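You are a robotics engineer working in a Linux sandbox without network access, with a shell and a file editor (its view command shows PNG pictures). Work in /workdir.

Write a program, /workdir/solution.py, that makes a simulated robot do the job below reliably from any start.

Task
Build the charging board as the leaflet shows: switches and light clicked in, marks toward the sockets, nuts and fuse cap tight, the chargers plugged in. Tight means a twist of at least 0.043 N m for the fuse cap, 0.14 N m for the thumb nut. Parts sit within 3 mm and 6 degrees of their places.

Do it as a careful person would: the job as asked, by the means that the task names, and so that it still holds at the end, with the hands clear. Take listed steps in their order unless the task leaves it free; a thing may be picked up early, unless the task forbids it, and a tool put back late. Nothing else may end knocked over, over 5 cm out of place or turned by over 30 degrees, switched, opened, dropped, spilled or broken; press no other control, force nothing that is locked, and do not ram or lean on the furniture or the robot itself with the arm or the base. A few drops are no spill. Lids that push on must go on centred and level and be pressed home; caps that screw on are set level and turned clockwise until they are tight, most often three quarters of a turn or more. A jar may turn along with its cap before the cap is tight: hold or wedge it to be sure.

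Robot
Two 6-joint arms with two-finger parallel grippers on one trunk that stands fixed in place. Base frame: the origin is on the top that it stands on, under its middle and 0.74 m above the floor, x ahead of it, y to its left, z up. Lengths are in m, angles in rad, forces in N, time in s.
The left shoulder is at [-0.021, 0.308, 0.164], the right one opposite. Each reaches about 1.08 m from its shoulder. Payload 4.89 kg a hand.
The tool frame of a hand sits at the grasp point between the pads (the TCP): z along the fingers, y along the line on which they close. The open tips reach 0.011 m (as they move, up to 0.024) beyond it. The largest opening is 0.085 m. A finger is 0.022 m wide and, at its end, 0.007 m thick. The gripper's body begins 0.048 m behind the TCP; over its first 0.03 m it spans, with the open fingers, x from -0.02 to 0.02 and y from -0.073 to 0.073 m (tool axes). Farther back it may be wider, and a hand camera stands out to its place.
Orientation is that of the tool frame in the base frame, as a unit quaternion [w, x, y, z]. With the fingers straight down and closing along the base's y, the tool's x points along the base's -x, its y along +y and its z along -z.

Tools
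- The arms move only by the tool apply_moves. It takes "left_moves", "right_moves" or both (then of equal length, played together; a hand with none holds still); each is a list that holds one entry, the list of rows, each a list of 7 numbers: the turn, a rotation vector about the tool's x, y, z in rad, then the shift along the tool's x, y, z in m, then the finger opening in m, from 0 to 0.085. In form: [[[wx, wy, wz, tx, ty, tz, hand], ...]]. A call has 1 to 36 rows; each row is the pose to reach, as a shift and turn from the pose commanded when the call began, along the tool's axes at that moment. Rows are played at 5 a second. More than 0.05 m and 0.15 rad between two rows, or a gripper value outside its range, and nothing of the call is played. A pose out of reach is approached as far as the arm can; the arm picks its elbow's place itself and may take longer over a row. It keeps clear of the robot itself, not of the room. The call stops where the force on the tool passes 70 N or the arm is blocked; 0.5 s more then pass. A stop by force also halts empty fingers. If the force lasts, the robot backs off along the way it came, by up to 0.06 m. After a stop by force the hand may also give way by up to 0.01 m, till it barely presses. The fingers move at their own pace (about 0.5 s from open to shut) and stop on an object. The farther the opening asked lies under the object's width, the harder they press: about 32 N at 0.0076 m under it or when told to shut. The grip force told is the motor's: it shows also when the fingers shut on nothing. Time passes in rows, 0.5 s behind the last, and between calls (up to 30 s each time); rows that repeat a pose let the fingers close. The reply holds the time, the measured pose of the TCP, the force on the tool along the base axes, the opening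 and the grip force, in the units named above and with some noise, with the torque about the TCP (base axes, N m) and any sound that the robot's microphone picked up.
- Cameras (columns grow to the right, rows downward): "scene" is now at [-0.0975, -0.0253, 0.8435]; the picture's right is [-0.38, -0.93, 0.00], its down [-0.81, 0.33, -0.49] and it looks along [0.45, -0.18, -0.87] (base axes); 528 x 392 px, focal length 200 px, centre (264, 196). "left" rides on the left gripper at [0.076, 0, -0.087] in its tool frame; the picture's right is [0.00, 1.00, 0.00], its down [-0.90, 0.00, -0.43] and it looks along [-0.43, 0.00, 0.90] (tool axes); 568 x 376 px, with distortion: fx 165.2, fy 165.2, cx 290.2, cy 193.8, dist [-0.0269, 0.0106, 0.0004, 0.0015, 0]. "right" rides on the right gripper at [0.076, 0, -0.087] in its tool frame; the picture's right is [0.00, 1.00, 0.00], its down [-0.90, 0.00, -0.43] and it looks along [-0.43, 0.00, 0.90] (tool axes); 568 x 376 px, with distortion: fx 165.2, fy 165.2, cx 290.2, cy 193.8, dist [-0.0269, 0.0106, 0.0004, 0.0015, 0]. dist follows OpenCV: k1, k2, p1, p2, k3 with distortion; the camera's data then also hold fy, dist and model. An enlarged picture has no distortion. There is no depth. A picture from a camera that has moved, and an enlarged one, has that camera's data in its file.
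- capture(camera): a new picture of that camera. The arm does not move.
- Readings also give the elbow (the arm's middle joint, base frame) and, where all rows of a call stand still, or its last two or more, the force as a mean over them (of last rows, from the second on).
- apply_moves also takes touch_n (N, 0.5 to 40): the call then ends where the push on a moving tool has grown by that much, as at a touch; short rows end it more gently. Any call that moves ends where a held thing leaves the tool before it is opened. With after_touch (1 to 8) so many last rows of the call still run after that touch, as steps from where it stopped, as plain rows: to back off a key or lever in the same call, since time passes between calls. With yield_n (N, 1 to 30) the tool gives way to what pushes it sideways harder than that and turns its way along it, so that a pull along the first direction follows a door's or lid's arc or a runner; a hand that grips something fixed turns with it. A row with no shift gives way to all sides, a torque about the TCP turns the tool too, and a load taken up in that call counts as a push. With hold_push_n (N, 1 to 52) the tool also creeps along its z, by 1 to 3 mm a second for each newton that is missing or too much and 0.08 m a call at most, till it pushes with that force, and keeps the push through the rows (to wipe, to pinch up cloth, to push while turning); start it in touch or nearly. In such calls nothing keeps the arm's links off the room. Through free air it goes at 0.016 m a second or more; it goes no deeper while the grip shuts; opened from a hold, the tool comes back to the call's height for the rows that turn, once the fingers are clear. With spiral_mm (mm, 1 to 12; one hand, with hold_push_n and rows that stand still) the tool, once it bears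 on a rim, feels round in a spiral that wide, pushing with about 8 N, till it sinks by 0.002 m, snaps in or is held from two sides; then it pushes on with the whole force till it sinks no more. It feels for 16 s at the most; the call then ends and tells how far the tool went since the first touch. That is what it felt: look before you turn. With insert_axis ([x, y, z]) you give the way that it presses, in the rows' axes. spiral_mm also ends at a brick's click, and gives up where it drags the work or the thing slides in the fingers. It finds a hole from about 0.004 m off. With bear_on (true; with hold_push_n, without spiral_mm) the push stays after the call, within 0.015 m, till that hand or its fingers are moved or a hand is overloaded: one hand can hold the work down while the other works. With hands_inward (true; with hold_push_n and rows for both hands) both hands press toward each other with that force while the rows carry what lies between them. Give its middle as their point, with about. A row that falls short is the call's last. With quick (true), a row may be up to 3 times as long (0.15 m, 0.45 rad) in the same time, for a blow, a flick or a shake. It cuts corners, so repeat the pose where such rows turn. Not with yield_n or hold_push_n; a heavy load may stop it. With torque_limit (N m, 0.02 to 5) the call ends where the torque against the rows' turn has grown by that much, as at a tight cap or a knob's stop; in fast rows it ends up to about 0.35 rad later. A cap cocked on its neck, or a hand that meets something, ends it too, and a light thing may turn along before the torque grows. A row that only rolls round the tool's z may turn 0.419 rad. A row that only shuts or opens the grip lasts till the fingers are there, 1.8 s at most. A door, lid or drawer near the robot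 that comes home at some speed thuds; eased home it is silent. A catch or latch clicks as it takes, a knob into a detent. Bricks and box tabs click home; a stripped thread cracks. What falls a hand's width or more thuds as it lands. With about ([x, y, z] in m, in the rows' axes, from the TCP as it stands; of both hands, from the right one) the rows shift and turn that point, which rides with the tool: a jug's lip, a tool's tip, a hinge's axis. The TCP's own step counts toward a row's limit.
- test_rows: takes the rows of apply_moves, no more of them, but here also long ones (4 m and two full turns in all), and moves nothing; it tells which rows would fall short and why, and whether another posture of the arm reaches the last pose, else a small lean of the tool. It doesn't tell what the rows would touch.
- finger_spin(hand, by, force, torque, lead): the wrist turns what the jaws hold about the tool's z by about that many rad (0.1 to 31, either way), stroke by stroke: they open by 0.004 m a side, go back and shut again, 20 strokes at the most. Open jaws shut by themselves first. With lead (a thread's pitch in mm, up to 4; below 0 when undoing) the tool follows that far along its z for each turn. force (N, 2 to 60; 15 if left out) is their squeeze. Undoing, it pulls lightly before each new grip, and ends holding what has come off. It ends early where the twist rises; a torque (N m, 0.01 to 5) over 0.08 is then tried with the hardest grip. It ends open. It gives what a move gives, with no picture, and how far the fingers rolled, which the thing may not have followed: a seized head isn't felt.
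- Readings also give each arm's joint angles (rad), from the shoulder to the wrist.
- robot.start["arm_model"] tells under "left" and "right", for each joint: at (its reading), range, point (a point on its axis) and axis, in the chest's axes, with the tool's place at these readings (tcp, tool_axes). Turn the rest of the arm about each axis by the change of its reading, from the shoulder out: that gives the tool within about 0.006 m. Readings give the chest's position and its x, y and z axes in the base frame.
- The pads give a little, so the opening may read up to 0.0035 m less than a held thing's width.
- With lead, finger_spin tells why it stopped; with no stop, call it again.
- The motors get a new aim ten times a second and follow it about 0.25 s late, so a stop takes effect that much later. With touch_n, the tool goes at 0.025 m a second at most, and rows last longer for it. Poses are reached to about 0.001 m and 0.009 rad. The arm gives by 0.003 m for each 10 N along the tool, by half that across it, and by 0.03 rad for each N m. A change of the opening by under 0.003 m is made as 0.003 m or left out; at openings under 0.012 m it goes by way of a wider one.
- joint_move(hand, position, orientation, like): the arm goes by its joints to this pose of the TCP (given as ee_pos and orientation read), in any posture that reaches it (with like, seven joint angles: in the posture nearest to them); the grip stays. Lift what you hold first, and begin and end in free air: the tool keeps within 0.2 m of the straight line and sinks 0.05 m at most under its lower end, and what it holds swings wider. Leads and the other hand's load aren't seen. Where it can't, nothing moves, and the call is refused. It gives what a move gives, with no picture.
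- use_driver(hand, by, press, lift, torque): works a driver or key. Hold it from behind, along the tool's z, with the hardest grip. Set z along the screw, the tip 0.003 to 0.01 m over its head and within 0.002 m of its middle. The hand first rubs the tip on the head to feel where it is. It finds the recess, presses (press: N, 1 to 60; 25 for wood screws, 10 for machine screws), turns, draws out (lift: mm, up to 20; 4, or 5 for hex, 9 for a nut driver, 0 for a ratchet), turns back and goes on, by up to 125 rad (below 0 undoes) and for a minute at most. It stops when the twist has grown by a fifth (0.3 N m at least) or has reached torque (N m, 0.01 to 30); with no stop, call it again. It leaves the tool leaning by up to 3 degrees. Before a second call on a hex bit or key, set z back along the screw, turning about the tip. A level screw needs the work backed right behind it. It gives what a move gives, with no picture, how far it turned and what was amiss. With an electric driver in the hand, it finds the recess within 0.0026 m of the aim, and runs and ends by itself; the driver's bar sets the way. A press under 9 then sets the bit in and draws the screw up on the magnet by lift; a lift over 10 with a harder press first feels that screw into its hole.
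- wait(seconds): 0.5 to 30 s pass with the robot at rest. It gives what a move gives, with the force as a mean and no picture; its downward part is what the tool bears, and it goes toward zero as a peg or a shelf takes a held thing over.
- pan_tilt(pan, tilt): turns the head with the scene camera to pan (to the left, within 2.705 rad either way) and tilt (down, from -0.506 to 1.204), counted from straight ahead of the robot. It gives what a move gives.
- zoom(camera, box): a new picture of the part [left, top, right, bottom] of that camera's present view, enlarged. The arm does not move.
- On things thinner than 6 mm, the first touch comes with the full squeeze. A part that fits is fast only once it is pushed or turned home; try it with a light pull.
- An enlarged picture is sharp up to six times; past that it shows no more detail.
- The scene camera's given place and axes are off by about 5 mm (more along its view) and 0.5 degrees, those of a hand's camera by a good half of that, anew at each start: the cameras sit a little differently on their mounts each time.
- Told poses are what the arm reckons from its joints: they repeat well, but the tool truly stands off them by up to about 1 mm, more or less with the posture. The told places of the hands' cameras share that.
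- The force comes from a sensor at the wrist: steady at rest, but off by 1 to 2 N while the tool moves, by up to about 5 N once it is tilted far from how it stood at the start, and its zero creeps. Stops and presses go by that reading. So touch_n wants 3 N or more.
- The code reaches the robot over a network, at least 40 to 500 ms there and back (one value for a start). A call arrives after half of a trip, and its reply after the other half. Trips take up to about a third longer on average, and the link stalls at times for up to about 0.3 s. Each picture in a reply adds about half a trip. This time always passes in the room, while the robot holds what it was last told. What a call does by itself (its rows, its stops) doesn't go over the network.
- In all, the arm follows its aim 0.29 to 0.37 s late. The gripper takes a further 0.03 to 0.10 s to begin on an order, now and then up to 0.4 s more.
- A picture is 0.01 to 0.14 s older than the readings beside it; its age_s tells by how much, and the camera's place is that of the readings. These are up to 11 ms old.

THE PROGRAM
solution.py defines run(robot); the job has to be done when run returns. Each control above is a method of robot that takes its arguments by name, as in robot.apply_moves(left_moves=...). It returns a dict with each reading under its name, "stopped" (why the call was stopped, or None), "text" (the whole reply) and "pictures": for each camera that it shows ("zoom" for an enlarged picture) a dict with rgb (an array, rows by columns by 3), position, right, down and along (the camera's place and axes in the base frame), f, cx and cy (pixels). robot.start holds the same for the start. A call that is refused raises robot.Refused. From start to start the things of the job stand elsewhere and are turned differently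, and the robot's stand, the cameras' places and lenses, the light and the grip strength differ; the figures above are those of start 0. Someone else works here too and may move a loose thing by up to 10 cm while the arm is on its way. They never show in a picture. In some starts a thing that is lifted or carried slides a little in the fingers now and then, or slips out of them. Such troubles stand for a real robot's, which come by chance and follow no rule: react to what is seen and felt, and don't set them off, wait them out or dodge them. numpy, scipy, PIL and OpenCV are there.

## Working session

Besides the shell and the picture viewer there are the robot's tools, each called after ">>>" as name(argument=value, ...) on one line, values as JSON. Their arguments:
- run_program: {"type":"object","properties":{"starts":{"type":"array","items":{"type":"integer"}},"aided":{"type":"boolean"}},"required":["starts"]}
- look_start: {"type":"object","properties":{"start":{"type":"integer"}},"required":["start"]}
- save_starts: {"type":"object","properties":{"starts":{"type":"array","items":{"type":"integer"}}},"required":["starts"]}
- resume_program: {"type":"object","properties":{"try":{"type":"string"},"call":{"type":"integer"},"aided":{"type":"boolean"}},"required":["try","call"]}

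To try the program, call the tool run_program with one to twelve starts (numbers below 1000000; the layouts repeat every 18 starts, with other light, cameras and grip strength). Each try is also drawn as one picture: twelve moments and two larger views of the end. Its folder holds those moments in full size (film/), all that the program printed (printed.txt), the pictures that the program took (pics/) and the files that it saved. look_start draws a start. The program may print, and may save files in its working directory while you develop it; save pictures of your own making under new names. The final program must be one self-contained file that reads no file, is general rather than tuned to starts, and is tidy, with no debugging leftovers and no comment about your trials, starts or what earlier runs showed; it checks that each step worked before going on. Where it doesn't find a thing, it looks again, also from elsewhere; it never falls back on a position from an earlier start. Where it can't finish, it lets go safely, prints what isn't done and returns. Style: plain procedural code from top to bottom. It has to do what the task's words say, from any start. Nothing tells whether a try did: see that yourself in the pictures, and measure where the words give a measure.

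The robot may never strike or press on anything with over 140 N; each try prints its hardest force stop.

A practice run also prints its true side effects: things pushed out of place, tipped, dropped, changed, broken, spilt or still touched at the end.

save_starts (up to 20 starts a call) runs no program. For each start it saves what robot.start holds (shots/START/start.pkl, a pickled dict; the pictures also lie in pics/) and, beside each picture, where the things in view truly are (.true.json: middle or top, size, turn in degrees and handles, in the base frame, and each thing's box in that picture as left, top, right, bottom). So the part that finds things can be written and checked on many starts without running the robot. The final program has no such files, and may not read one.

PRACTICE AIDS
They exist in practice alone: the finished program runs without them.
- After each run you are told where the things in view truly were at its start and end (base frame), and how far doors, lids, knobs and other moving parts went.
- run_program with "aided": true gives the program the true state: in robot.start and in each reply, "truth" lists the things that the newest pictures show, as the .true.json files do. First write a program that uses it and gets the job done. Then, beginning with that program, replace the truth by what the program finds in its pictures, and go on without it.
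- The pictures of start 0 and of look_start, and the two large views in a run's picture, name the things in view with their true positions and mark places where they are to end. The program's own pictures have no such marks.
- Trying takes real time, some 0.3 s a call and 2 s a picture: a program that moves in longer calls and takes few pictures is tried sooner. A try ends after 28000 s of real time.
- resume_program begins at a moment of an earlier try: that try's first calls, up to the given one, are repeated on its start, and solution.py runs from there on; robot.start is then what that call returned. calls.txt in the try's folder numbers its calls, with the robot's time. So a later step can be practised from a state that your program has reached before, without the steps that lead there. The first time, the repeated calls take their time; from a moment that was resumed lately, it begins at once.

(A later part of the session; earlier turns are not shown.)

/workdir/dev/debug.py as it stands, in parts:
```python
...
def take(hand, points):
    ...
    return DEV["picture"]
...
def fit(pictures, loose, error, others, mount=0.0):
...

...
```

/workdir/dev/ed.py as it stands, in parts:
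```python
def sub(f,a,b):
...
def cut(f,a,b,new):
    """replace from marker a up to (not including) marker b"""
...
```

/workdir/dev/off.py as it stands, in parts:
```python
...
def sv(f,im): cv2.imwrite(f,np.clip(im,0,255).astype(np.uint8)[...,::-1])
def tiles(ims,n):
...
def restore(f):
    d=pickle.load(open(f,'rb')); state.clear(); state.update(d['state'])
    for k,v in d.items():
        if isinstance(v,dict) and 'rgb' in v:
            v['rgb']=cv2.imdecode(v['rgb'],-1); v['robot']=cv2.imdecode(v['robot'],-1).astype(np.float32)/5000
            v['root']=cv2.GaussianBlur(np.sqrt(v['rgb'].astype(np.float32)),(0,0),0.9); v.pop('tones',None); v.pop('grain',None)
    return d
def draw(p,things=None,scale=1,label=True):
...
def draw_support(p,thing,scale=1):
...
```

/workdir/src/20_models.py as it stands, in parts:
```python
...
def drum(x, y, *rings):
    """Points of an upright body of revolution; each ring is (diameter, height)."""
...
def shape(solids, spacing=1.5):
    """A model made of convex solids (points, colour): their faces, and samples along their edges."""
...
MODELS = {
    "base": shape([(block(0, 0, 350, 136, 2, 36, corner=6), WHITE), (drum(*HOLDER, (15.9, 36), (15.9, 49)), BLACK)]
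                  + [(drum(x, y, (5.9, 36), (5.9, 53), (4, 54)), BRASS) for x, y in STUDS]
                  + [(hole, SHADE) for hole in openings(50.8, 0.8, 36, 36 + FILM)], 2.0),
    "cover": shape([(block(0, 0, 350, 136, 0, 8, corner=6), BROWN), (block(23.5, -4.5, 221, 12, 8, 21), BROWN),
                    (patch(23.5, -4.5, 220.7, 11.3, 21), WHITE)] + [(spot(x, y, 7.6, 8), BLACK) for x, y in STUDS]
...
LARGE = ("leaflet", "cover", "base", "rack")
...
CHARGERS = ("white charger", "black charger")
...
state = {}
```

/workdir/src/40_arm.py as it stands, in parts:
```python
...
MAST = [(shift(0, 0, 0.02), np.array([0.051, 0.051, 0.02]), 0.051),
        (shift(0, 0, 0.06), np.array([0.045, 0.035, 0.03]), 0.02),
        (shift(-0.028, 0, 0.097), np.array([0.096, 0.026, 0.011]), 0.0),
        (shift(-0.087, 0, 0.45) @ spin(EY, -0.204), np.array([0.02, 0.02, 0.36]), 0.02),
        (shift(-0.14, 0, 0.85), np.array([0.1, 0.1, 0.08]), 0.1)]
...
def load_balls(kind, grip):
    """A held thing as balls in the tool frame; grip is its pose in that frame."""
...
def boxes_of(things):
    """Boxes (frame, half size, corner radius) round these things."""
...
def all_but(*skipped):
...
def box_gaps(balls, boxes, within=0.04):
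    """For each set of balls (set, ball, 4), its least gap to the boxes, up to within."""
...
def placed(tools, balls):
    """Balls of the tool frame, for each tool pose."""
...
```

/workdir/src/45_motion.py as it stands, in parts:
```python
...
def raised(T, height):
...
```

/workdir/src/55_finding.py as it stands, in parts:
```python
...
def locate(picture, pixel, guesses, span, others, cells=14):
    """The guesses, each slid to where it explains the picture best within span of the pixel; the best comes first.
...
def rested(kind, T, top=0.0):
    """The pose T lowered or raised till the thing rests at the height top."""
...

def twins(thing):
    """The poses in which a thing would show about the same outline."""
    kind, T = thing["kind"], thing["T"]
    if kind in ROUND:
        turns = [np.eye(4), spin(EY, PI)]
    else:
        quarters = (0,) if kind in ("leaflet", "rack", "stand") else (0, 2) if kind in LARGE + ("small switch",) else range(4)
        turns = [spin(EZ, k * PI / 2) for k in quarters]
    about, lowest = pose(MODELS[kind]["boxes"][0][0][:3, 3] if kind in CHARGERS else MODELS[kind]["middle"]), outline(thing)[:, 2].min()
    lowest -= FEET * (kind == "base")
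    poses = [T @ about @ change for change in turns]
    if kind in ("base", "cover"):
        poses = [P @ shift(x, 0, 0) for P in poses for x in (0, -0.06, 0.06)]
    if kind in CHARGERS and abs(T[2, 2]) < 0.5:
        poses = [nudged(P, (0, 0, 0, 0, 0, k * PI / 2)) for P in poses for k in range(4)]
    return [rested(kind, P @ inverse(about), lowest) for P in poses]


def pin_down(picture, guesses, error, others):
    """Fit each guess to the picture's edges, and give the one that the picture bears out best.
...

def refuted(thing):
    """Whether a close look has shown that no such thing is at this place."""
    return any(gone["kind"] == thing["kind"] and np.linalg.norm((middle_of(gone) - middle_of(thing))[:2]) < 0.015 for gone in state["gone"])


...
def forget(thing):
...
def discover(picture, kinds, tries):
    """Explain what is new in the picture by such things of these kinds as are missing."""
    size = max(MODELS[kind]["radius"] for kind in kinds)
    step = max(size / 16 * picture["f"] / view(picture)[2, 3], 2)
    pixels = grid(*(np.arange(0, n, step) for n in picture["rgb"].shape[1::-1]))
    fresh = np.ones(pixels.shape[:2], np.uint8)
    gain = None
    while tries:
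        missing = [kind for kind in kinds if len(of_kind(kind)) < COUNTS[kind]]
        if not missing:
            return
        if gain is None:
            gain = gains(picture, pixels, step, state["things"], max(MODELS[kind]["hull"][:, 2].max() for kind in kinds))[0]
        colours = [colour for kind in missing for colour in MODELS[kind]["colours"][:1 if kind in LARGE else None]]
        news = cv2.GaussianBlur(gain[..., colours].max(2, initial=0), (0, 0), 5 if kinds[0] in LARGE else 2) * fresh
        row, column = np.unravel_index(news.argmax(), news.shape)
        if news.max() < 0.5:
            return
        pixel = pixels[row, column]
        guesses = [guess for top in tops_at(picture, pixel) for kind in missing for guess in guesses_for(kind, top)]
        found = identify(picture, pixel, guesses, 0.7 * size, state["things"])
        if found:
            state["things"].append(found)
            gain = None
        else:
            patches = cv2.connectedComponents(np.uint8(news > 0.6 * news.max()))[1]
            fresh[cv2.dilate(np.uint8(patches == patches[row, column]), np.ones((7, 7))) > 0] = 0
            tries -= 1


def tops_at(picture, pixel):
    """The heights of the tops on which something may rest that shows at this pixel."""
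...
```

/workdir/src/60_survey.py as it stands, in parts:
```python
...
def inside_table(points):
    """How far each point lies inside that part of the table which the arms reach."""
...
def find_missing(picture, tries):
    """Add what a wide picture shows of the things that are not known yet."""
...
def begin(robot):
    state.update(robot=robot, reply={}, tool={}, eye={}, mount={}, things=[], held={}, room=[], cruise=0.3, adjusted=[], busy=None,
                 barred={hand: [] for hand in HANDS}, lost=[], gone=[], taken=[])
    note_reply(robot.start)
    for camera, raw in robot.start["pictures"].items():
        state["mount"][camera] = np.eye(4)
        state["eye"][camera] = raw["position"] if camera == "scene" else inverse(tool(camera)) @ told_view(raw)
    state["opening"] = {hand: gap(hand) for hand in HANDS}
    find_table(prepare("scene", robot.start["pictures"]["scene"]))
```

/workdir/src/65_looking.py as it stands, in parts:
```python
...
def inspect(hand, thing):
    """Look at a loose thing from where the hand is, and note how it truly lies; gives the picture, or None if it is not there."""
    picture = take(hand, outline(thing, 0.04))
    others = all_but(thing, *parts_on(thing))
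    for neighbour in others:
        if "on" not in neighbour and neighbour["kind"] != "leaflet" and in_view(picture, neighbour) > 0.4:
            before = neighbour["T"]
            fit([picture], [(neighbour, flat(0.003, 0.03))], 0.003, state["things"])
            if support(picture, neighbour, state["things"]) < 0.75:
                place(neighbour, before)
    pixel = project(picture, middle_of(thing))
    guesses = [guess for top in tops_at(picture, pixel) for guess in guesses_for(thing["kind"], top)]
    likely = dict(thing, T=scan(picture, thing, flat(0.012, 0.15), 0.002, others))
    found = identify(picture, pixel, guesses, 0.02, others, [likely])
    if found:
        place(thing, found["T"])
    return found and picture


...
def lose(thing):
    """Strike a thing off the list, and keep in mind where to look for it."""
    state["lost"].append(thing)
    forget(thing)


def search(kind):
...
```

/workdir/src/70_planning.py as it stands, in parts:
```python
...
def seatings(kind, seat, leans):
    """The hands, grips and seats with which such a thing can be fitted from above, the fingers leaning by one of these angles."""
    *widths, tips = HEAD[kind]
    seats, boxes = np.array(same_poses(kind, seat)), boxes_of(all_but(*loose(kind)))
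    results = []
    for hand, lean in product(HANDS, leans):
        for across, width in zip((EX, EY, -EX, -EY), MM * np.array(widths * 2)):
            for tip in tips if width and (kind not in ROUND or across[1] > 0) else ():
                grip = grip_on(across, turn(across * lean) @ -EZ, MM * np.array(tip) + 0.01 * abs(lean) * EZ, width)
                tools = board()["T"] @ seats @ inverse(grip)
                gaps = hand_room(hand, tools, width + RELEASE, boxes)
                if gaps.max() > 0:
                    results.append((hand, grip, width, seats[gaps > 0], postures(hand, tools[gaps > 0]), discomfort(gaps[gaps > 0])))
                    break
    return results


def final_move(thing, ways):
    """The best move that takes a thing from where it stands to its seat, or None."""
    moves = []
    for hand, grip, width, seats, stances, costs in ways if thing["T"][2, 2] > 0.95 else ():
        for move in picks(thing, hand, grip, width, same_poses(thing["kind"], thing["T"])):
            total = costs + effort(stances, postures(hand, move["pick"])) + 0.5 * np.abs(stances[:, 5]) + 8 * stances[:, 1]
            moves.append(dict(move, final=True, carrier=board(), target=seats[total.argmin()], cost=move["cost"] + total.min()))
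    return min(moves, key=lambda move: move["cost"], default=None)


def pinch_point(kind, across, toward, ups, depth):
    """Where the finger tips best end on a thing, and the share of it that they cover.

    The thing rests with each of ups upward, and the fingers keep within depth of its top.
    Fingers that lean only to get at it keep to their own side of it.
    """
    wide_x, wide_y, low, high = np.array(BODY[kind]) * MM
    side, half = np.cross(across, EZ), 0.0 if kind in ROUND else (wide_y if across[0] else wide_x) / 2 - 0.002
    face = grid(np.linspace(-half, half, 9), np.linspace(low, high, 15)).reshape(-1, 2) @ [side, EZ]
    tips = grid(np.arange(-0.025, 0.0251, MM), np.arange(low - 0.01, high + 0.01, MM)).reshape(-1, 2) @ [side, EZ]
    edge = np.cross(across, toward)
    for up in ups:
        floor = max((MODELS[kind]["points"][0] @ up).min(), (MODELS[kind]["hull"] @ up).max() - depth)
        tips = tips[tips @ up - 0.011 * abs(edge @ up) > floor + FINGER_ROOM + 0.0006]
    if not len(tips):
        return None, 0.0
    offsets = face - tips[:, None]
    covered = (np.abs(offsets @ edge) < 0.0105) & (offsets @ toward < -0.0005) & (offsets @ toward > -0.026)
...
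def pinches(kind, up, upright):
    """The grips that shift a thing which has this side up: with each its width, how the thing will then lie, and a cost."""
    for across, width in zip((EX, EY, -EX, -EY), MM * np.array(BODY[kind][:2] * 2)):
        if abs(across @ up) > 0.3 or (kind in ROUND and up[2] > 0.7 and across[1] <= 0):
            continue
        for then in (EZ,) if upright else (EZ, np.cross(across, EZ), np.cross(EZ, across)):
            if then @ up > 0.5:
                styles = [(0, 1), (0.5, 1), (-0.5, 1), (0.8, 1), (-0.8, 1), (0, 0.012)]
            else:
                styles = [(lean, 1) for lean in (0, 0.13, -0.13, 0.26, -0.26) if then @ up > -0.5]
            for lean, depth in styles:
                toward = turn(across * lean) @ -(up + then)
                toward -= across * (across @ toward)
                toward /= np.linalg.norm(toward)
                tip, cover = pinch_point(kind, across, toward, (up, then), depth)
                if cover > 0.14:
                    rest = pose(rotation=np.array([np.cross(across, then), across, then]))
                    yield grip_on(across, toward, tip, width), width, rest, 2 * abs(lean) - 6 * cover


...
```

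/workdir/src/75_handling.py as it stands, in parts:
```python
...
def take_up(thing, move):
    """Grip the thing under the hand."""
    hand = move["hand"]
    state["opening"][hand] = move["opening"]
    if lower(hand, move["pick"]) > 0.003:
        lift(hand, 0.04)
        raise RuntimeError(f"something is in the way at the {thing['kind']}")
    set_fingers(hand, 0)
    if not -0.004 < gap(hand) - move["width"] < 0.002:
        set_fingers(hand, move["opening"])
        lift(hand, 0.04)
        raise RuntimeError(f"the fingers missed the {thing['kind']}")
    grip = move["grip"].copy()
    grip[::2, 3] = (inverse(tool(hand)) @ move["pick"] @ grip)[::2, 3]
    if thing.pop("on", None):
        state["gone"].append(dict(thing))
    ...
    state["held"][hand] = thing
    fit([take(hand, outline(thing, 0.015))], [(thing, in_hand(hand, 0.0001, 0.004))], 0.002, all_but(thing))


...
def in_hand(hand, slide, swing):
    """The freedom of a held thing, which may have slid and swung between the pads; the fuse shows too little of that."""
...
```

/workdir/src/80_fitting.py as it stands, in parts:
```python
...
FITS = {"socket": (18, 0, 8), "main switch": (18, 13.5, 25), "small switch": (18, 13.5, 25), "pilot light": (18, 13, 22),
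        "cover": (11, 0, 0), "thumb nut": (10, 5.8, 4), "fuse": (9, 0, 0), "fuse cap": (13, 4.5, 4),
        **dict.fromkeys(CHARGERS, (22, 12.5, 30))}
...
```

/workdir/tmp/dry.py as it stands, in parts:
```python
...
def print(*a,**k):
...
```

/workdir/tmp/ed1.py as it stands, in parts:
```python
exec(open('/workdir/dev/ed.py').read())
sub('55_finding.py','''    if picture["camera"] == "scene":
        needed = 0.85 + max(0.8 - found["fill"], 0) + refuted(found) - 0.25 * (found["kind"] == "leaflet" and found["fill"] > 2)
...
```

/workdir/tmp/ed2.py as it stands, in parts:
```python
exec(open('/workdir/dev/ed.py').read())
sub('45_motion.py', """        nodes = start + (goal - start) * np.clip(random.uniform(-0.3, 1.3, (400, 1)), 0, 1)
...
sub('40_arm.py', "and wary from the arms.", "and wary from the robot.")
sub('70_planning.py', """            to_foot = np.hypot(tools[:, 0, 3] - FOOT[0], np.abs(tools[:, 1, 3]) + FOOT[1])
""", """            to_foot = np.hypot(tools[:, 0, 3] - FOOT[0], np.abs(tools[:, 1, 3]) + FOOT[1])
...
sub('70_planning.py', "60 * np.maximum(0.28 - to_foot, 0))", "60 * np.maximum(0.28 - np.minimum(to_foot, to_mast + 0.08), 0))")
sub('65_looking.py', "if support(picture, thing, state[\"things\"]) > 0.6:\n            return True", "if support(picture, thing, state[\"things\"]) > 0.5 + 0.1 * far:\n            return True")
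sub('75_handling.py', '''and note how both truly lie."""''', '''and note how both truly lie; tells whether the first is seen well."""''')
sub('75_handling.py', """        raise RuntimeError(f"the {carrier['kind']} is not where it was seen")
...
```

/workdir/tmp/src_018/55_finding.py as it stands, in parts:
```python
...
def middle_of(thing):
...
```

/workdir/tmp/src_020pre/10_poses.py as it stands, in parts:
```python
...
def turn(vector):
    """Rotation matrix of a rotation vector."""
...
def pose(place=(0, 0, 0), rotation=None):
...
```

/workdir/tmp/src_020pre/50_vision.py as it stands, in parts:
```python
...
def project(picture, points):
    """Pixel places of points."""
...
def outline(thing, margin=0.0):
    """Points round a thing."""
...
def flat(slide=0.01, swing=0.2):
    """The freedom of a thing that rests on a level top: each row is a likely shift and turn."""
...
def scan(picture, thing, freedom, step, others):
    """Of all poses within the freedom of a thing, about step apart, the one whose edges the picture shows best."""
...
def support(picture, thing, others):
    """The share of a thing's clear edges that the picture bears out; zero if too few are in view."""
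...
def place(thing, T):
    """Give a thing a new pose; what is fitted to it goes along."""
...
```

```bash
cd /workdir && export OMP_NUM_THREADS=1 OPENBLAS_NUM_THREADS=1 && ls runs/021_start48/*wide* runs/021_start48/*survey* && cat > tmp/t51.py <<'EOF'
exec(open('/workdir/dev/off.py').read())
ims=[]
for f in sys.argv[1:]:
    d=restore(f); p=d['picture']; im=draw(p,label=False); ims.append(cv2.resize(im,(760,int(760*im.shape[0]/im.shape[1])),interpolation=cv2.INTER_AREA))
    print(f,im.shape,[ (t['name'],t['centre'],t['tilt'],t['foot_top_z']) for t in d['truth'] or [] if 'cover' in t['name']])
sv('tmp/a.png',tiles(ims,2))
EOF
python tmp/t51.py runs/021_start48/0457_wide.pkl runs/021_start48/0492_wide.pkl runs/021_start48/0519_wide.pkl runs/021_start48/0473_survey.pkl
```

```text
runs/021_start48/0016_survey.jpg
runs/021_start48/0016_survey.pkl
runs/021_start48/0117_wide.jpg
runs/021_start48/0117_wide.pkl
runs/021_start48/0139_wide.jpg
runs/021_start48/0139_wide.pkl
runs/021_start48/0354_survey.jpg
runs/021_start48/0354_survey.pkl
runs/021_start48/0457_wide.jpg
runs/021_start48/0457_wide.pkl
runs/021_start48/0473_survey.jpg
runs/021_start48/0473_survey.pkl
runs/021_start48/0489_survey.jpg
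runs/021_start48/0489_survey.pkl
runs/021_start48/0492_wide.jpg
runs/021_start48/0492_wide.pkl
runs/021_start48/0498_wide.jpg
runs/021_start48/0498_wide.pkl
runs/021_start48/0505_wide.jpg
runs/021_start48/0505_wide.pkl
runs/021_start48/0510_wide.jpg
runs/021_start48/0510_wide.pkl
runs/021_start48/0513_wide.jpg
runs/021_start48/0513_wide.pkl
runs/021_start48/0516_wide.jpg
runs/021_start48/0516_wide.pkl
runs/021_start48/0519_wide.jpg
runs/021_start48/0519_wide.pkl
runs/021_start48/0522_wide.jpg
runs/021_start48/0522_wide.pkl
runs/021_start48/0525_wide.jpg
runs/021_start48/0525_wide.pkl
runs/021_start48/0528_wide.jpg
runs/021_start48/0528_wide.pkl
runs/021_start48/0531_wide.jpg
runs/021_start48/0531_wide.pkl
runs/021_start48/0534_wide.jpg
runs/021_start48/0534_wide.pkl
runs/021_start48/0539_wide.jpg
runs/021_start48/0539_wide.pkl
runs/021_start48/0542_wide.jpg
runs/021_start48/0542_wide.pkl
runs/021_start48/0545_wide.jpg
runs/021_start48/0545_wide.pkl
runs/021_start48/0548_wide.jpg
runs/021_start48/0548_wide.pkl
runs/021_start48/0551_wide.jpg
runs/021_start48/0551_wide.pkl
runs/021_start48/0554_wide.jpg
runs/021_start48/0554_wide.pkl
runs/021_start48/0557_wide.jpg
runs/021_start48/0557_wide.pkl
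runs/021_start48/0560_wide.jpg
runs/021_start48/0560_wide.pkl
runs/021_start48/0563_wide.jpg
runs/021_start48/0563_wide.pkl
runs/021_start48/0566_wide.jpg
runs/021_start48/0566_wide.pkl
runs/021_start48/0623_wide.jpg
runs/021_start48/0623_wide.pkl
runs/021_start48/0639_survey.jpg
runs/021_start48/0639_survey.pkl
runs/021_start48/0660_wide.jpg
runs/021_start48/0660_wide.pkl
runs/021_start48/0680_wide.jpg
runs/021_start48/0680_wide.pkl
runs/021_start48/0457_wide.pkl (377, 568, 3) [('board cover', [0.301, -0.114, 0.036], 23, [0.0, 0.073])]
runs/021_start48/0492_wide.pkl (377, 568, 3) [('board cover', [0.301, -0.114, 0.036], 23, [0.0, 0.073])]
runs/021_start48/0519_wide.pkl (377, 568, 3) [('board cover', [0.301, -0.114, 0.036], 23, [0.0, 0.073])]
runs/021_start48/0473_survey.pkl (1176, 1584, 3) [('board cover', [0.301, -0.114, 0.036], 23, [0.0, 0.073])]
```

View /workdir/tmp/a.png

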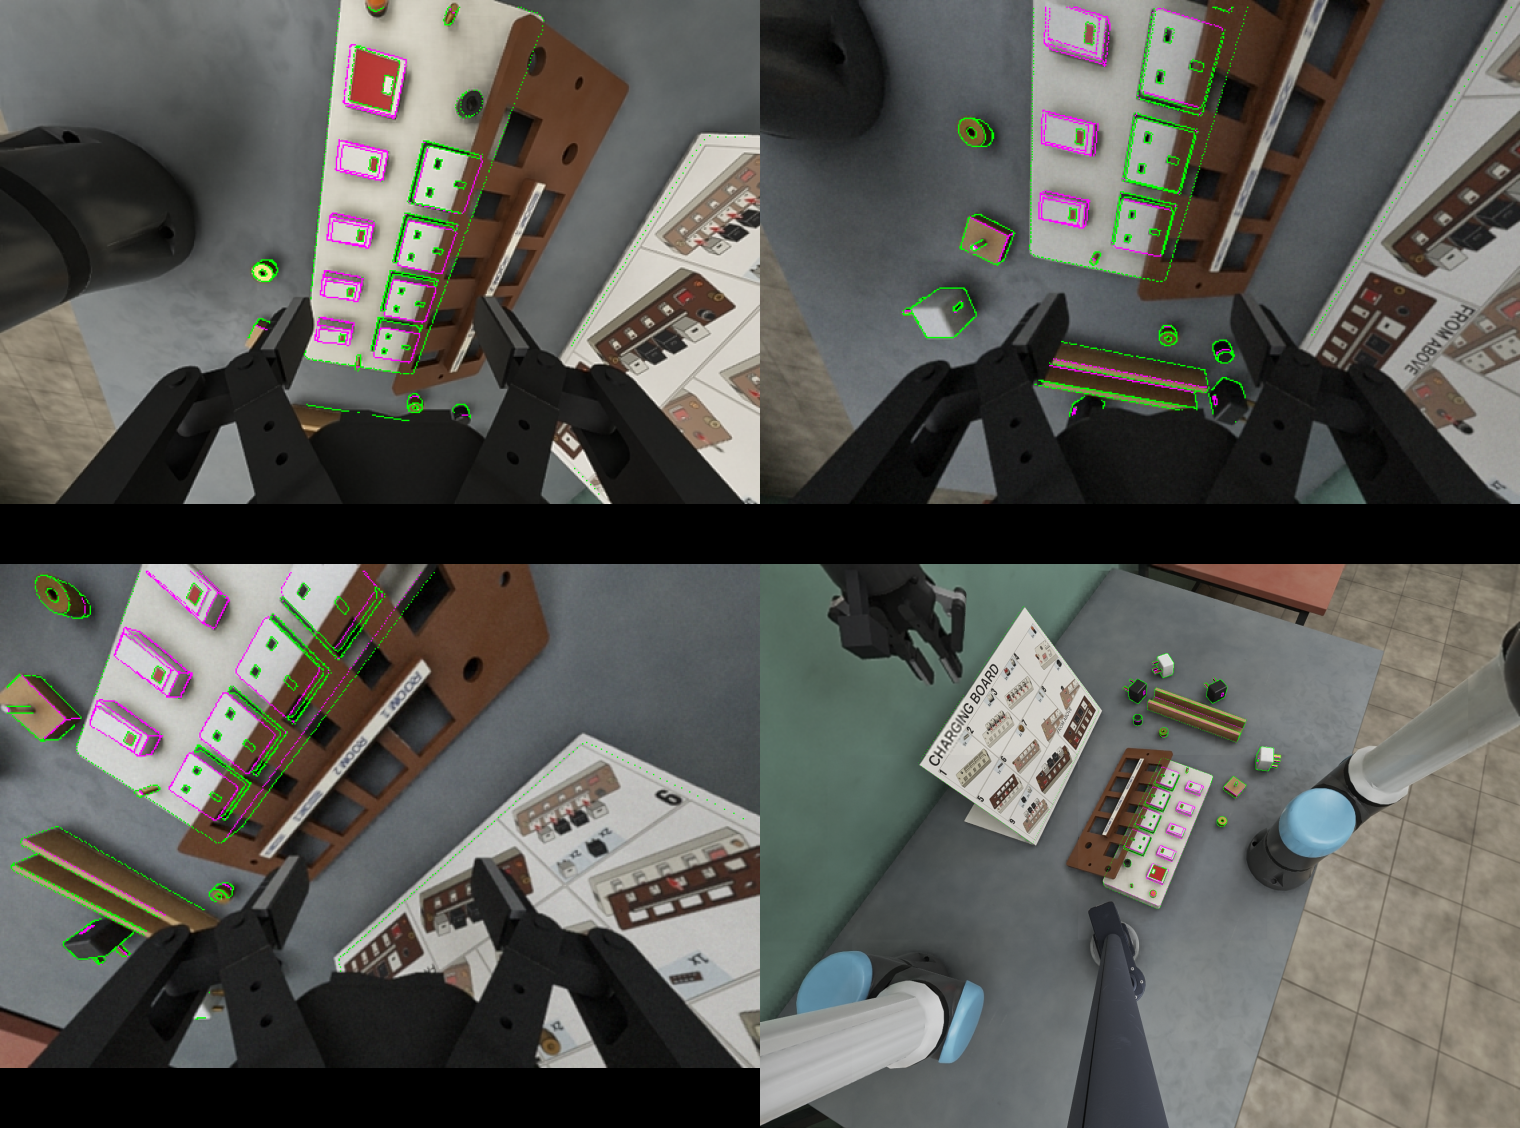

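```bash
cd /workdir && export OMP_NUM_THREADS=1 OPENBLAS_NUM_THREADS=1 && cat > tmp/ed3.py <<'EOF'
exec(open('/workdir/dev/ed.py').read())
sub('55_finding.py', '''def twins(thing):''', '''def askew_guesses(kind):
    """The ways in which such a thing may have come to lean or lie on others."""
    leans = [np.zeros(3)] + list(drum(0, 0, (900, 0))[::3]) * (kind not in LARGE)
    return [{"kind": kind, "T": rested(kind, pose(rotation=turn(lean)) @ guess["T"], top), "askew": True}
            for guess in guesses_for(kind) for lean in leans for top in (0, 0.02, 0.04)]


def refine(picture, guess, others):
    """A guess turned in small steps till it explains the picture best; one that lies askew is tipped and raised too."""
    size, span = np.ptp(MODELS[guess["kind"]]["hull"], axis=0), 0.15 * MODELS[guess["kind"]]["radius"]
    if guess.get("askew"):
        swings = np.minimum(0.2, 0.02 / np.sqrt(size @ size - size ** 2))
        rounds = [np.array(list(product((0, -share, share), repeat=4))) * (0.008, *swings) for share in (1, 1, 0.5)]
    else:
        rounds = [np.outer(np.linspace(-0.2, 0.2, 7), (0, *guess["T"][2, :3]))]
    for steps in rounds:
        near = [dict(guess, T=raised(guess["T"], step[0]) @ pose(rotation=turn(step[1:]))) for step in steps]
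        guess = locate(picture, project(picture, middle_of(guess)), near, span, others, 20)[0]
    return guess


def twins(thing):''')
sub('55_finding.py', '''    if kind in CHARGERS and abs(T[2, 2]) < 0.5:
''', '''    if kind in CHARGERS and abs(T[2, 2]) < 0.5 and not thing.get("askew"):
''')
cut('55_finding.py', '''    results = []
    for guess in guesses:
        trial, give =''', '''def refuted(thing):''', '''    results = []
    for guess in guesses:
        trial, give = dict(guess), 0.01 * (picture["camera"] == "scene" and guess["kind"] in LARGE)
        if guess.get("askew"):
            fit([picture], [(trial, np.diag([0.01, 0.01, 0.01, 0.2, 0.2, 0.2]))], 2 * error, others)
            guess = trial
        fit([picture], [(trial, np.diag([0.01, 0.01, give, 0, 0, 0.2]))], error, others)
        level = dict(trial, T=raised(trial["T"], guess["T"][2, 3] - trial["T"][2, 3]))
        results.append(dict(locate(picture, project(picture, middle_of(trial)), [level], 0, others, 30)[0], support=support(picture, trial, others)))
    return max(results, key=lambda result: result["score"] * (result["support"] ** 3 + 0.001))


def best_match(picture, pixel, guesses, span, others, likely):
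    """What lies at the pixel, and how, if it is one of the guesses or one of the likely things as it is; else None."""
    short = {}
    for found in locate(picture, pixel, guesses, span, others):
        if found["fill"] > 0.3 and found["seen"] > 0.25:
            T = found["T"]
            short.setdefault((found["kind"], *np.round(2 * T[2, :3] if "askew" in found else T[2, 2:] / (1, 0.015))), found)
    finer = list(likely) + [refine(picture, found, others) for found in list(short.values())[:4]]
    if not finer:
        return None
    found = pin_down(picture, finer, 0.08 * MODELS[finer[0]["kind"]]["radius"] + 0.001, others)
    alike = [locate(picture, project(picture, middle_of(twin)), [twin], 0.005, others, 20)[0]
             for twin in (dict(found, T=T) for T in twins(found))]
    found = pin_down(picture, [found] + sorted(alike, key=lambda twin: -twin["score"])[:4], 0.002, others)
    inside = placed(found["T"][None], load_balls(found["kind"], np.eye(4)))
    roomy = box_gaps(inside, boxes_of(others) + MAST)[0] > (-0.022 if found.get("askew") else -0.008)
    roomy &= inside_table(middle_of(found)) > 0.01 and outline(found)[:, 2].min() > -0.008
    if found["kind"] == "leaflet":
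        needed = 0.2 if found["fill"] > 2.2 else 1.0
    elif picture["camera"] == "scene":
        needed = 0.85 + max(0.8 - found["fill"], 0) + refuted(found)
    else:
        needed = 0.95 + 0.4 * max(0.6 - found["fill"], 0)
    return found if roomy and found["support"] > needed - 0.3 * found["seen"] else None


def identify(picture, pixel, kinds, span, others, likely=()):
    """The thing of one of these kinds that lies at the pixel, or None; what has gone astray may lie askew."""
    guesses = [guess for top in tops_at(picture, pixel) for kind in kinds for guess in guesses_for(kind, top)]
    found = best_match(picture, pixel, guesses, span, others, likely)
    astray = [kind for kind in kinds if kind in state["astray"] and (kind == "cover" or picture["camera"] != "scene")]
    if astray and (not found or found["support"] < 0.85):
        leaning = best_match(picture, pixel, [guess for kind in astray for guess in askew_guesses(kind)], span, others, ())
        if leaning and (not found or leaning["support"] > found["support"] + 0.1):
            return leaning
    return found


''')
sub('55_finding.py', '''        pixel = pixels[row, column]
        guesses = [guess for top in tops_at(picture, pixel) for kind in missing for guess in guesses_for(kind, top)]
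        found = identify(picture, pixel, guesses, 0.7 * size, state["things"])
''', '''        found = identify(picture, pixels[row, column], missing, 0.7 * size, state["things"])
''')
sub('65_looking.py', '''    pixel = project(picture, middle_of(thing))
    guesses = [guess for top in tops_at(picture, pixel) for guess in guesses_for(thing["kind"], top)]
    likely = dict(thing, T=scan(picture, thing, flat(0.012, 0.15), 0.002, others))
    found = identify(picture, pixel, guesses, 0.02, others, [likely])
    if found:
        place(thing, found["T"])
''', '''    likely = dict(thing, T=scan(picture, thing, flat(0.012, 0.15), 0.002, others))
    found = identify(picture, project(picture, middle_of(thing)), [thing["kind"]], 0.02, others, [likely])
    if found:
        place(thing, found["T"])
        thing["askew"] = found.get("askew")
''')
sub('65_looking.py', '''    state["lost"].append(thing)
    forget(thing)''', '''    state["lost"].append(thing)
    if thing["kind"] in FITS:
        state["astray"].add(thing["kind"])
    forget(thing)''')
sub('60_survey.py', 'lost=[], gone=[], taken=[])', 'lost=[], astray=set(), gone=[], taken=[])')
sub('70_planning.py', 'if thing["T"][2, 2] > 0.95 else ()', 'if thing["T"][2, 2] > (0.8 if thing.get("askew") else 0.95) else ()')
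sub('70_planning.py', 'if abs(across @ up) > 0.3 or', 'if abs(across @ up) > 0.72 or')
sub('70_planning.py', '2 * abs(lean) - 6 * cover', '2 * abs(lean) + 4 * abs(across @ up) - 6 * cover')
sub('75_handling.py', '''    fit([take(hand, outline(thing, 0.015))], [(thing, in_hand(hand, 0.0001, 0.004))], 0.002, all_but(thing))
''', '''    freedom = in_hand(hand, 0.003, 0.1) if thing.pop("askew", None) else in_hand(hand, 0.0001, 0.004)
    fit([take(hand, outline(thing, 0.015))], [(thing, freedom)], 0.002, all_but(thing))
''')
sub('dev/off.py', "state.clear(); state.update(d['state'])", "state.clear(); state.update(d['state']); state.setdefault('astray',set())")
EOF
python tmp/ed3.py && cat > tmp/t52.py <<'EOF'
exec(open('/workdir/dev/off.py').read())
ims=[]
kind=sys.argv[1]
for f in sys.argv[2:]:
    d=restore(f); p=d['picture']; state['astray']={kind}
    if 'before' in d: state['things']=d['before']
    n=list(state['things'])
    t=time.time(); find_missing(p,6); new=[t_ for t_ in state['things'] if not any(t_ is o for o in n)]
    print(f,'%.1fs'%(time.time()-t),[(x['kind'],middle_of(x).round(4),x['T'][2,:3].round(2),round(x['support'],2),round(x['fill'],2),x.get('askew')) for x in new if 'fill' in x])
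    print('    ',[ (t['name'],t['centre'],t['tilt'],t['foot_top_z']) for t in d['truth'] or [] if kind.split()[-1] in t['name']])
    im=draw(p,new,label=False); ims.append(cv2.resize(im,(568,int(568*im.shape[0]/im.shape[1])),interpolation=cv2.INTER_AREA))
sv('tmp/a.png',tiles(ims,3))
EOF
python tmp/t52.py cover runs/021_start48/0457_wide.pkl runs/021_start48/0492_wide.pkl runs/021_start48/0519_wide.pkl runs/021_start48/0473_survey.pkl runs/021_start48/0498_wide.pkl runs/021_start48/0505_wide.pkl
```

```text
runs/021_start48/0457_wide.pkl 7.2s []
     [('board cover', [0.301, -0.114, 0.036], 23, [0.0, 0.073])]
runs/021_start48/0492_wide.pkl 6.9s []
     [('board cover', [0.301, -0.114, 0.036], 23, [0.0, 0.073])]
runs/021_start48/0519_wide.pkl 4.8s [('cover', array([ 0.301 , -0.1137,  0.0359]), array([ 0.  , -0.39,  0.92]), np.float64(0.86), np.float64(2.72), True)]
     [('board cover', [0.301, -0.114, 0.036], 23, [0.0, 0.073])]
runs/021_start48/0473_survey.pkl 3.8s [('cover', array([ 0.3002, -0.1133,  0.0365]), array([-0.  , -0.4 ,  0.92]), np.float64(0.96), np.float64(2.97), True)]
     [('board cover', [0.301, -0.114, 0.036], 23, [0.0, 0.073])]
runs/021_start48/0498_wide.pkl 0.0s []
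     [('board cover', [0.301, -0.114, 0.036], 23, [0.0, 0.073])]
runs/021_start48/0505_wide.pkl 0.0s []
     [('board cover', [0.301, -0.114, 0.036], 23, [0.0, 0.073])]
```

```bash
cd /workdir && export OMP_NUM_THREADS=1 OPENBLAS_NUM_THREADS=1 && cat > tmp/t53.py <<'EOF'
exec(open('/workdir/dev/off.py').read())
ims=[]
kind=sys.argv[1]
def desc(x): return f"{x['kind']} {middle_of(x).round(3)} up {x['T'][2,:3].round(2)} yaw {np.degrees(np.arctan2(x['T'][1,0],x['T'][0,0])):.0f} "+' '.join(f'{k} {x[k]:.3g}' for k in ('score','fill','seen','support') if k in x)
_pd=pin_down
def pin_down(p,gs,e,o):
    r=_pd(p,gs,e,o)
    if gs[-1].get('askew'):
        for g in gs: print('      in ',desc(g))
        print('    out',desc(r))
        if e==0.002 and len(ims)<12: ims.append(cv2.resize(draw_support(p,r),(568,377)))
    return r
_id=identify
def identify(p,px,*a):
    print('  identify',px); return _id(p,px,*a)
for f in sys.argv[2:]:
    d=restore(f); p=d['picture']; state['astray']={kind}
    if 'before' in d: state['things']=d['before']
    n=list(state['things']); print(f)
    t=time.time(); find_missing(p,6); new=[t_ for t_ in state['things'] if not any(t_ is o for o in n)]
    print('    ',[ (t['name'],t['centre'],t['tilt'],t['foot_top_z']) for t in d['truth'] or [] if kind.split()[-1] in t['name']])
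sv('tmp/a.png',tiles(ims,3))
EOF
python tmp/t53.py cover runs/021_start48/0457_wide.pkl runs/021_start48/0492_wide.pkl
```

```text
runs/021_start48/0457_wide.pkl
  identify [409.7396  91.9824]
      in  cover [ 0.309 -0.099  0.006] up [-0.01  0.29  0.96] yaw 136 score 0.085 fill 2.66 seen 0.769
    out cover [ 0.307 -0.101  0.005] up [0.01 0.26 0.96] yaw 137 score 0.0673 fill 2.69 seen 0.733 support 0.489
      in  cover [ 0.307 -0.101  0.005] up [0.01 0.26 0.96] yaw 137 score 0.0673 fill 2.69 seen 0.733 support 0.489
      in  cover [ 0.307 -0.101  0.005] up [-0.01 -0.26  0.96] yaw -43 score 0.0697 fill 2.8 seen 0.74 support 0.489
      in  cover [ 0.307 -0.101  0.005] up [0.01 0.26 0.96] yaw 137 score 0.0464 fill 2.69 seen 0.74 support 0.489
      in  cover [ 0.352 -0.142  0.005] up [0.01 0.26 0.96] yaw 137 score 0.0272 fill 2.44 seen 0.736 support 0.489
      in  cover [ 0.263 -0.061  0.005] up [-0.01 -0.26  0.96] yaw -43 score 0.023 fill 1.08 seen 0.678 support 0.489
    out cover [ 0.352 -0.142  0.004] up [0.   0.26 0.97] yaw 137 score 0.0395 fill 2.4 seen 0.734 support 0.592
  identify [342.8433 259.223 ]
      in  cover [ 0.303 -0.117  0.026] up [-0.04  0.36  0.93] yaw 134 score 0.0788 fill 2.48 seen 0.916
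    out cover [ 0.304 -0.115  0.025] up [-0.02  0.3   0.95] yaw 137 score 0.0745 fill 2.63 seen 0.831 support 0.463
      in  cover [ 0.304 -0.115  0.025] up [-0.02  0.3   0.95] yaw 137 score 0.0745 fill 2.63 seen 0.831 support 0.463
      in  cover [ 0.304 -0.115  0.025] up [-0.02  0.3   0.95] yaw 137 score 0.0623 fill 2.57 seen 0.826 support 0.463
      in  cover [ 0.304 -0.115  0.025] up [ 0.02 -0.3   0.95] yaw -43 score 0.0616 fill 2.66 seen 0.837 support 0.463
      in  cover [ 0.261 -0.074  0.025] up [ 0.02 -0.3   0.95] yaw -43 score 0.025 fill 1.26 seen 0.72 support 0.463
      in  cover [ 0.348 -0.157  0.025] up [-0.02  0.3   0.95] yaw 137 score 0.0237 fill 2 seen 0.774 support 0.463
    out cover [ 0.304 -0.115  0.024] up [-0.01  0.3   0.95] yaw 137 score 0.0744 fill 2.64 seen 0.827 support 0.471
  identify [459.9118   0.    ]
      in  cover [0.205 0.007 0.006] up [-0.09  0.21  0.97] yaw 119 score 0.00399 fill 0.615 seen 0.484
    out cover [0.204 0.004 0.009] up [-0.19  0.31  0.93] yaw 122 score 0.0128 fill 0.882 seen 0.553 support 0.134
      in  cover [0.204 0.004 0.009] up [-0.19  0.31  0.93] yaw 122 score 0.0128 fill 0.882 seen 0.553 support 0.134
      in  cover [0.204 0.004 0.009] up [-0.19  0.31  0.93] yaw 122 score 0.0102 fill 1.12 seen 0.55 support 0.134
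      in  cover [ 0.234 -0.046  0.009] up [ 0.19 -0.31  0.93] yaw -58 score 0.00621 fill 0.637 seen 0.674 support 0.134
      in  cover [ 0.234 -0.046  0.009] up [-0.19  0.31  0.93] yaw 122 score 0.0059 fill 0.823 seen 0.678 support 0.134
      in  cover [0.204 0.004 0.009] up [ 0.19 -0.31  0.93] yaw -58 score 0.00571 fill 0.985 seen 0.545 support 0.134
    out cover [0.203 0.004 0.009] up [-0.19  0.32  0.93] yaw 122 score 0.0112 fill 0.847 seen 0.559 support 0.149
     [('board cover', [0.301, -0.114, 0.036], 23, [0.0, 0.073])]
runs/021_start48/0492_wide.pkl
  identify [386.9019   0.    ]
      in  cover [ 0.288 -0.15   0.006] up [-0.03  0.08  1.  ] yaw 157 score 0.0161 fill 2.27 seen 0.25
    out cover [ 0.289 -0.148  0.008] up [-0.01  0.2   0.98] yaw 157 score 0.00892 fill 2.07 seen 0.255 support 0.203
      in  cover [ 0.289 -0.148  0.008] up [-0.01  0.2   0.98] yaw 157 score 0.00892 fill 2.07 seen 0.255 support 0.203
      in  cover [ 0.289 -0.148  0.008] up [-0.01  0.2   0.98] yaw 157 score 0.0119 fill 2.01 seen 0.271 support 0.203
      in  cover [ 0.289 -0.148  0.008] up [ 0.01 -0.2   0.98] yaw -23 score 0.0107 fill 1.44 seen 0.271 support 0.203
      in  cover [ 0.234 -0.125  0.008] up [ 0.01 -0.2   0.98] yaw -23 score 0.0101 fill 1.42 seen 0.128 support 0.203
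      in  cover [ 0.344 -0.171  0.008] up [-0.01  0.2   0.98] yaw 157 score 0.0085 fill 1.18 seen 0.432 support 0.203
    out cover [ 0.289 -0.148  0.007] up [-0.01  0.19  0.98] yaw 157 score 0.00793 fill 2.06 seen 0.254 support 0.211
  identify [328.0255 235.5055]
      in  cover [ 0.331 -0.131 -0.002] up [0.01 0.21 0.98] yaw 136 score 0.0593 fill 2.01 seen 0.514
    out cover [ 0.328 -0.125 -0.005] up [-0.02  0.18  0.98] yaw 137 score 0.0569 fill 1.94 seen 0.503 support 0.713
      in  cover [ 0.328 -0.125 -0.005] up [-0.02  0.18  0.98] yaw 137 score 0.0569 fill 1.94 seen 0.503 support 0.713
      in  cover [ 0.328 -0.125 -0.005] up [-0.02  0.18  0.98] yaw 137 score 0.0449 fill 1.95 seen 0.524 support 0.713
      in  cover [ 0.328 -0.125 -0.005] up [ 0.02 -0.18  0.98] yaw -43 score 0.0348 fill 1.76 seen 0.524 support 0.713
      in  cover [ 0.285 -0.084 -0.005] up [ 0.02 -0.18  0.98] yaw -43 score 0.0227 fill 1.85 seen 0.309 support 0.713
      in  cover [ 0.372 -0.166 -0.005] up [-0.02  0.18  0.98] yaw 137 score 0.0214 fill 1.24 seen 0.768 support 0.713
    out cover [ 0.328 -0.125 -0.004] up [-0.01  0.19  0.98] yaw 137 score 0.0547 fill 1.89 seen 0.5 support 0.704
  identify [302.7928  50.4655]
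      in  cover [ 0.307 -0.119  0.014] up [0.03 0.07 1.  ] yaw 132 score 0.0273 fill 1.75 seen 0.352
    out cover [ 0.309 -0.122  0.022] up [0.02 0.26 0.97] yaw 138 score 0.06 fill 2.21 seen 0.359 support 0.723
      in  cover [ 0.309 -0.122  0.022] up [0.02 0.26 0.97] yaw 138 score 0.06 fill 2.21 seen 0.359 support 0.723
      in  cover [ 0.309 -0.122  0.022] up [-0.02 -0.26  0.97] yaw -42 score 0.0303 fill 2.02 seen 0.341 support 0.723
      in  cover [ 0.309 -0.122  0.022] up [0.02 0.26 0.97] yaw 138 score 0.0298 fill 2.29 seen 0.341 support 0.723
      in  cover [ 0.353 -0.162  0.022] up [0.02 0.26 0.97] yaw 138 score 0.0294 fill 1.61 seen 0.592 support 0.723
      in  cover [ 0.353 -0.162  0.022] up [-0.02 -0.26  0.97] yaw -42 score 0.0253 fill 1.48 seen 0.601 support 0.723
    out cover [ 0.309 -0.122  0.022] up [0.02 0.26 0.96] yaw 138 score 0.057 fill 2.19 seen 0.357 support 0.699
     [('board cover', [0.301, -0.114, 0.036], 23, [0.0, 0.073])]
```

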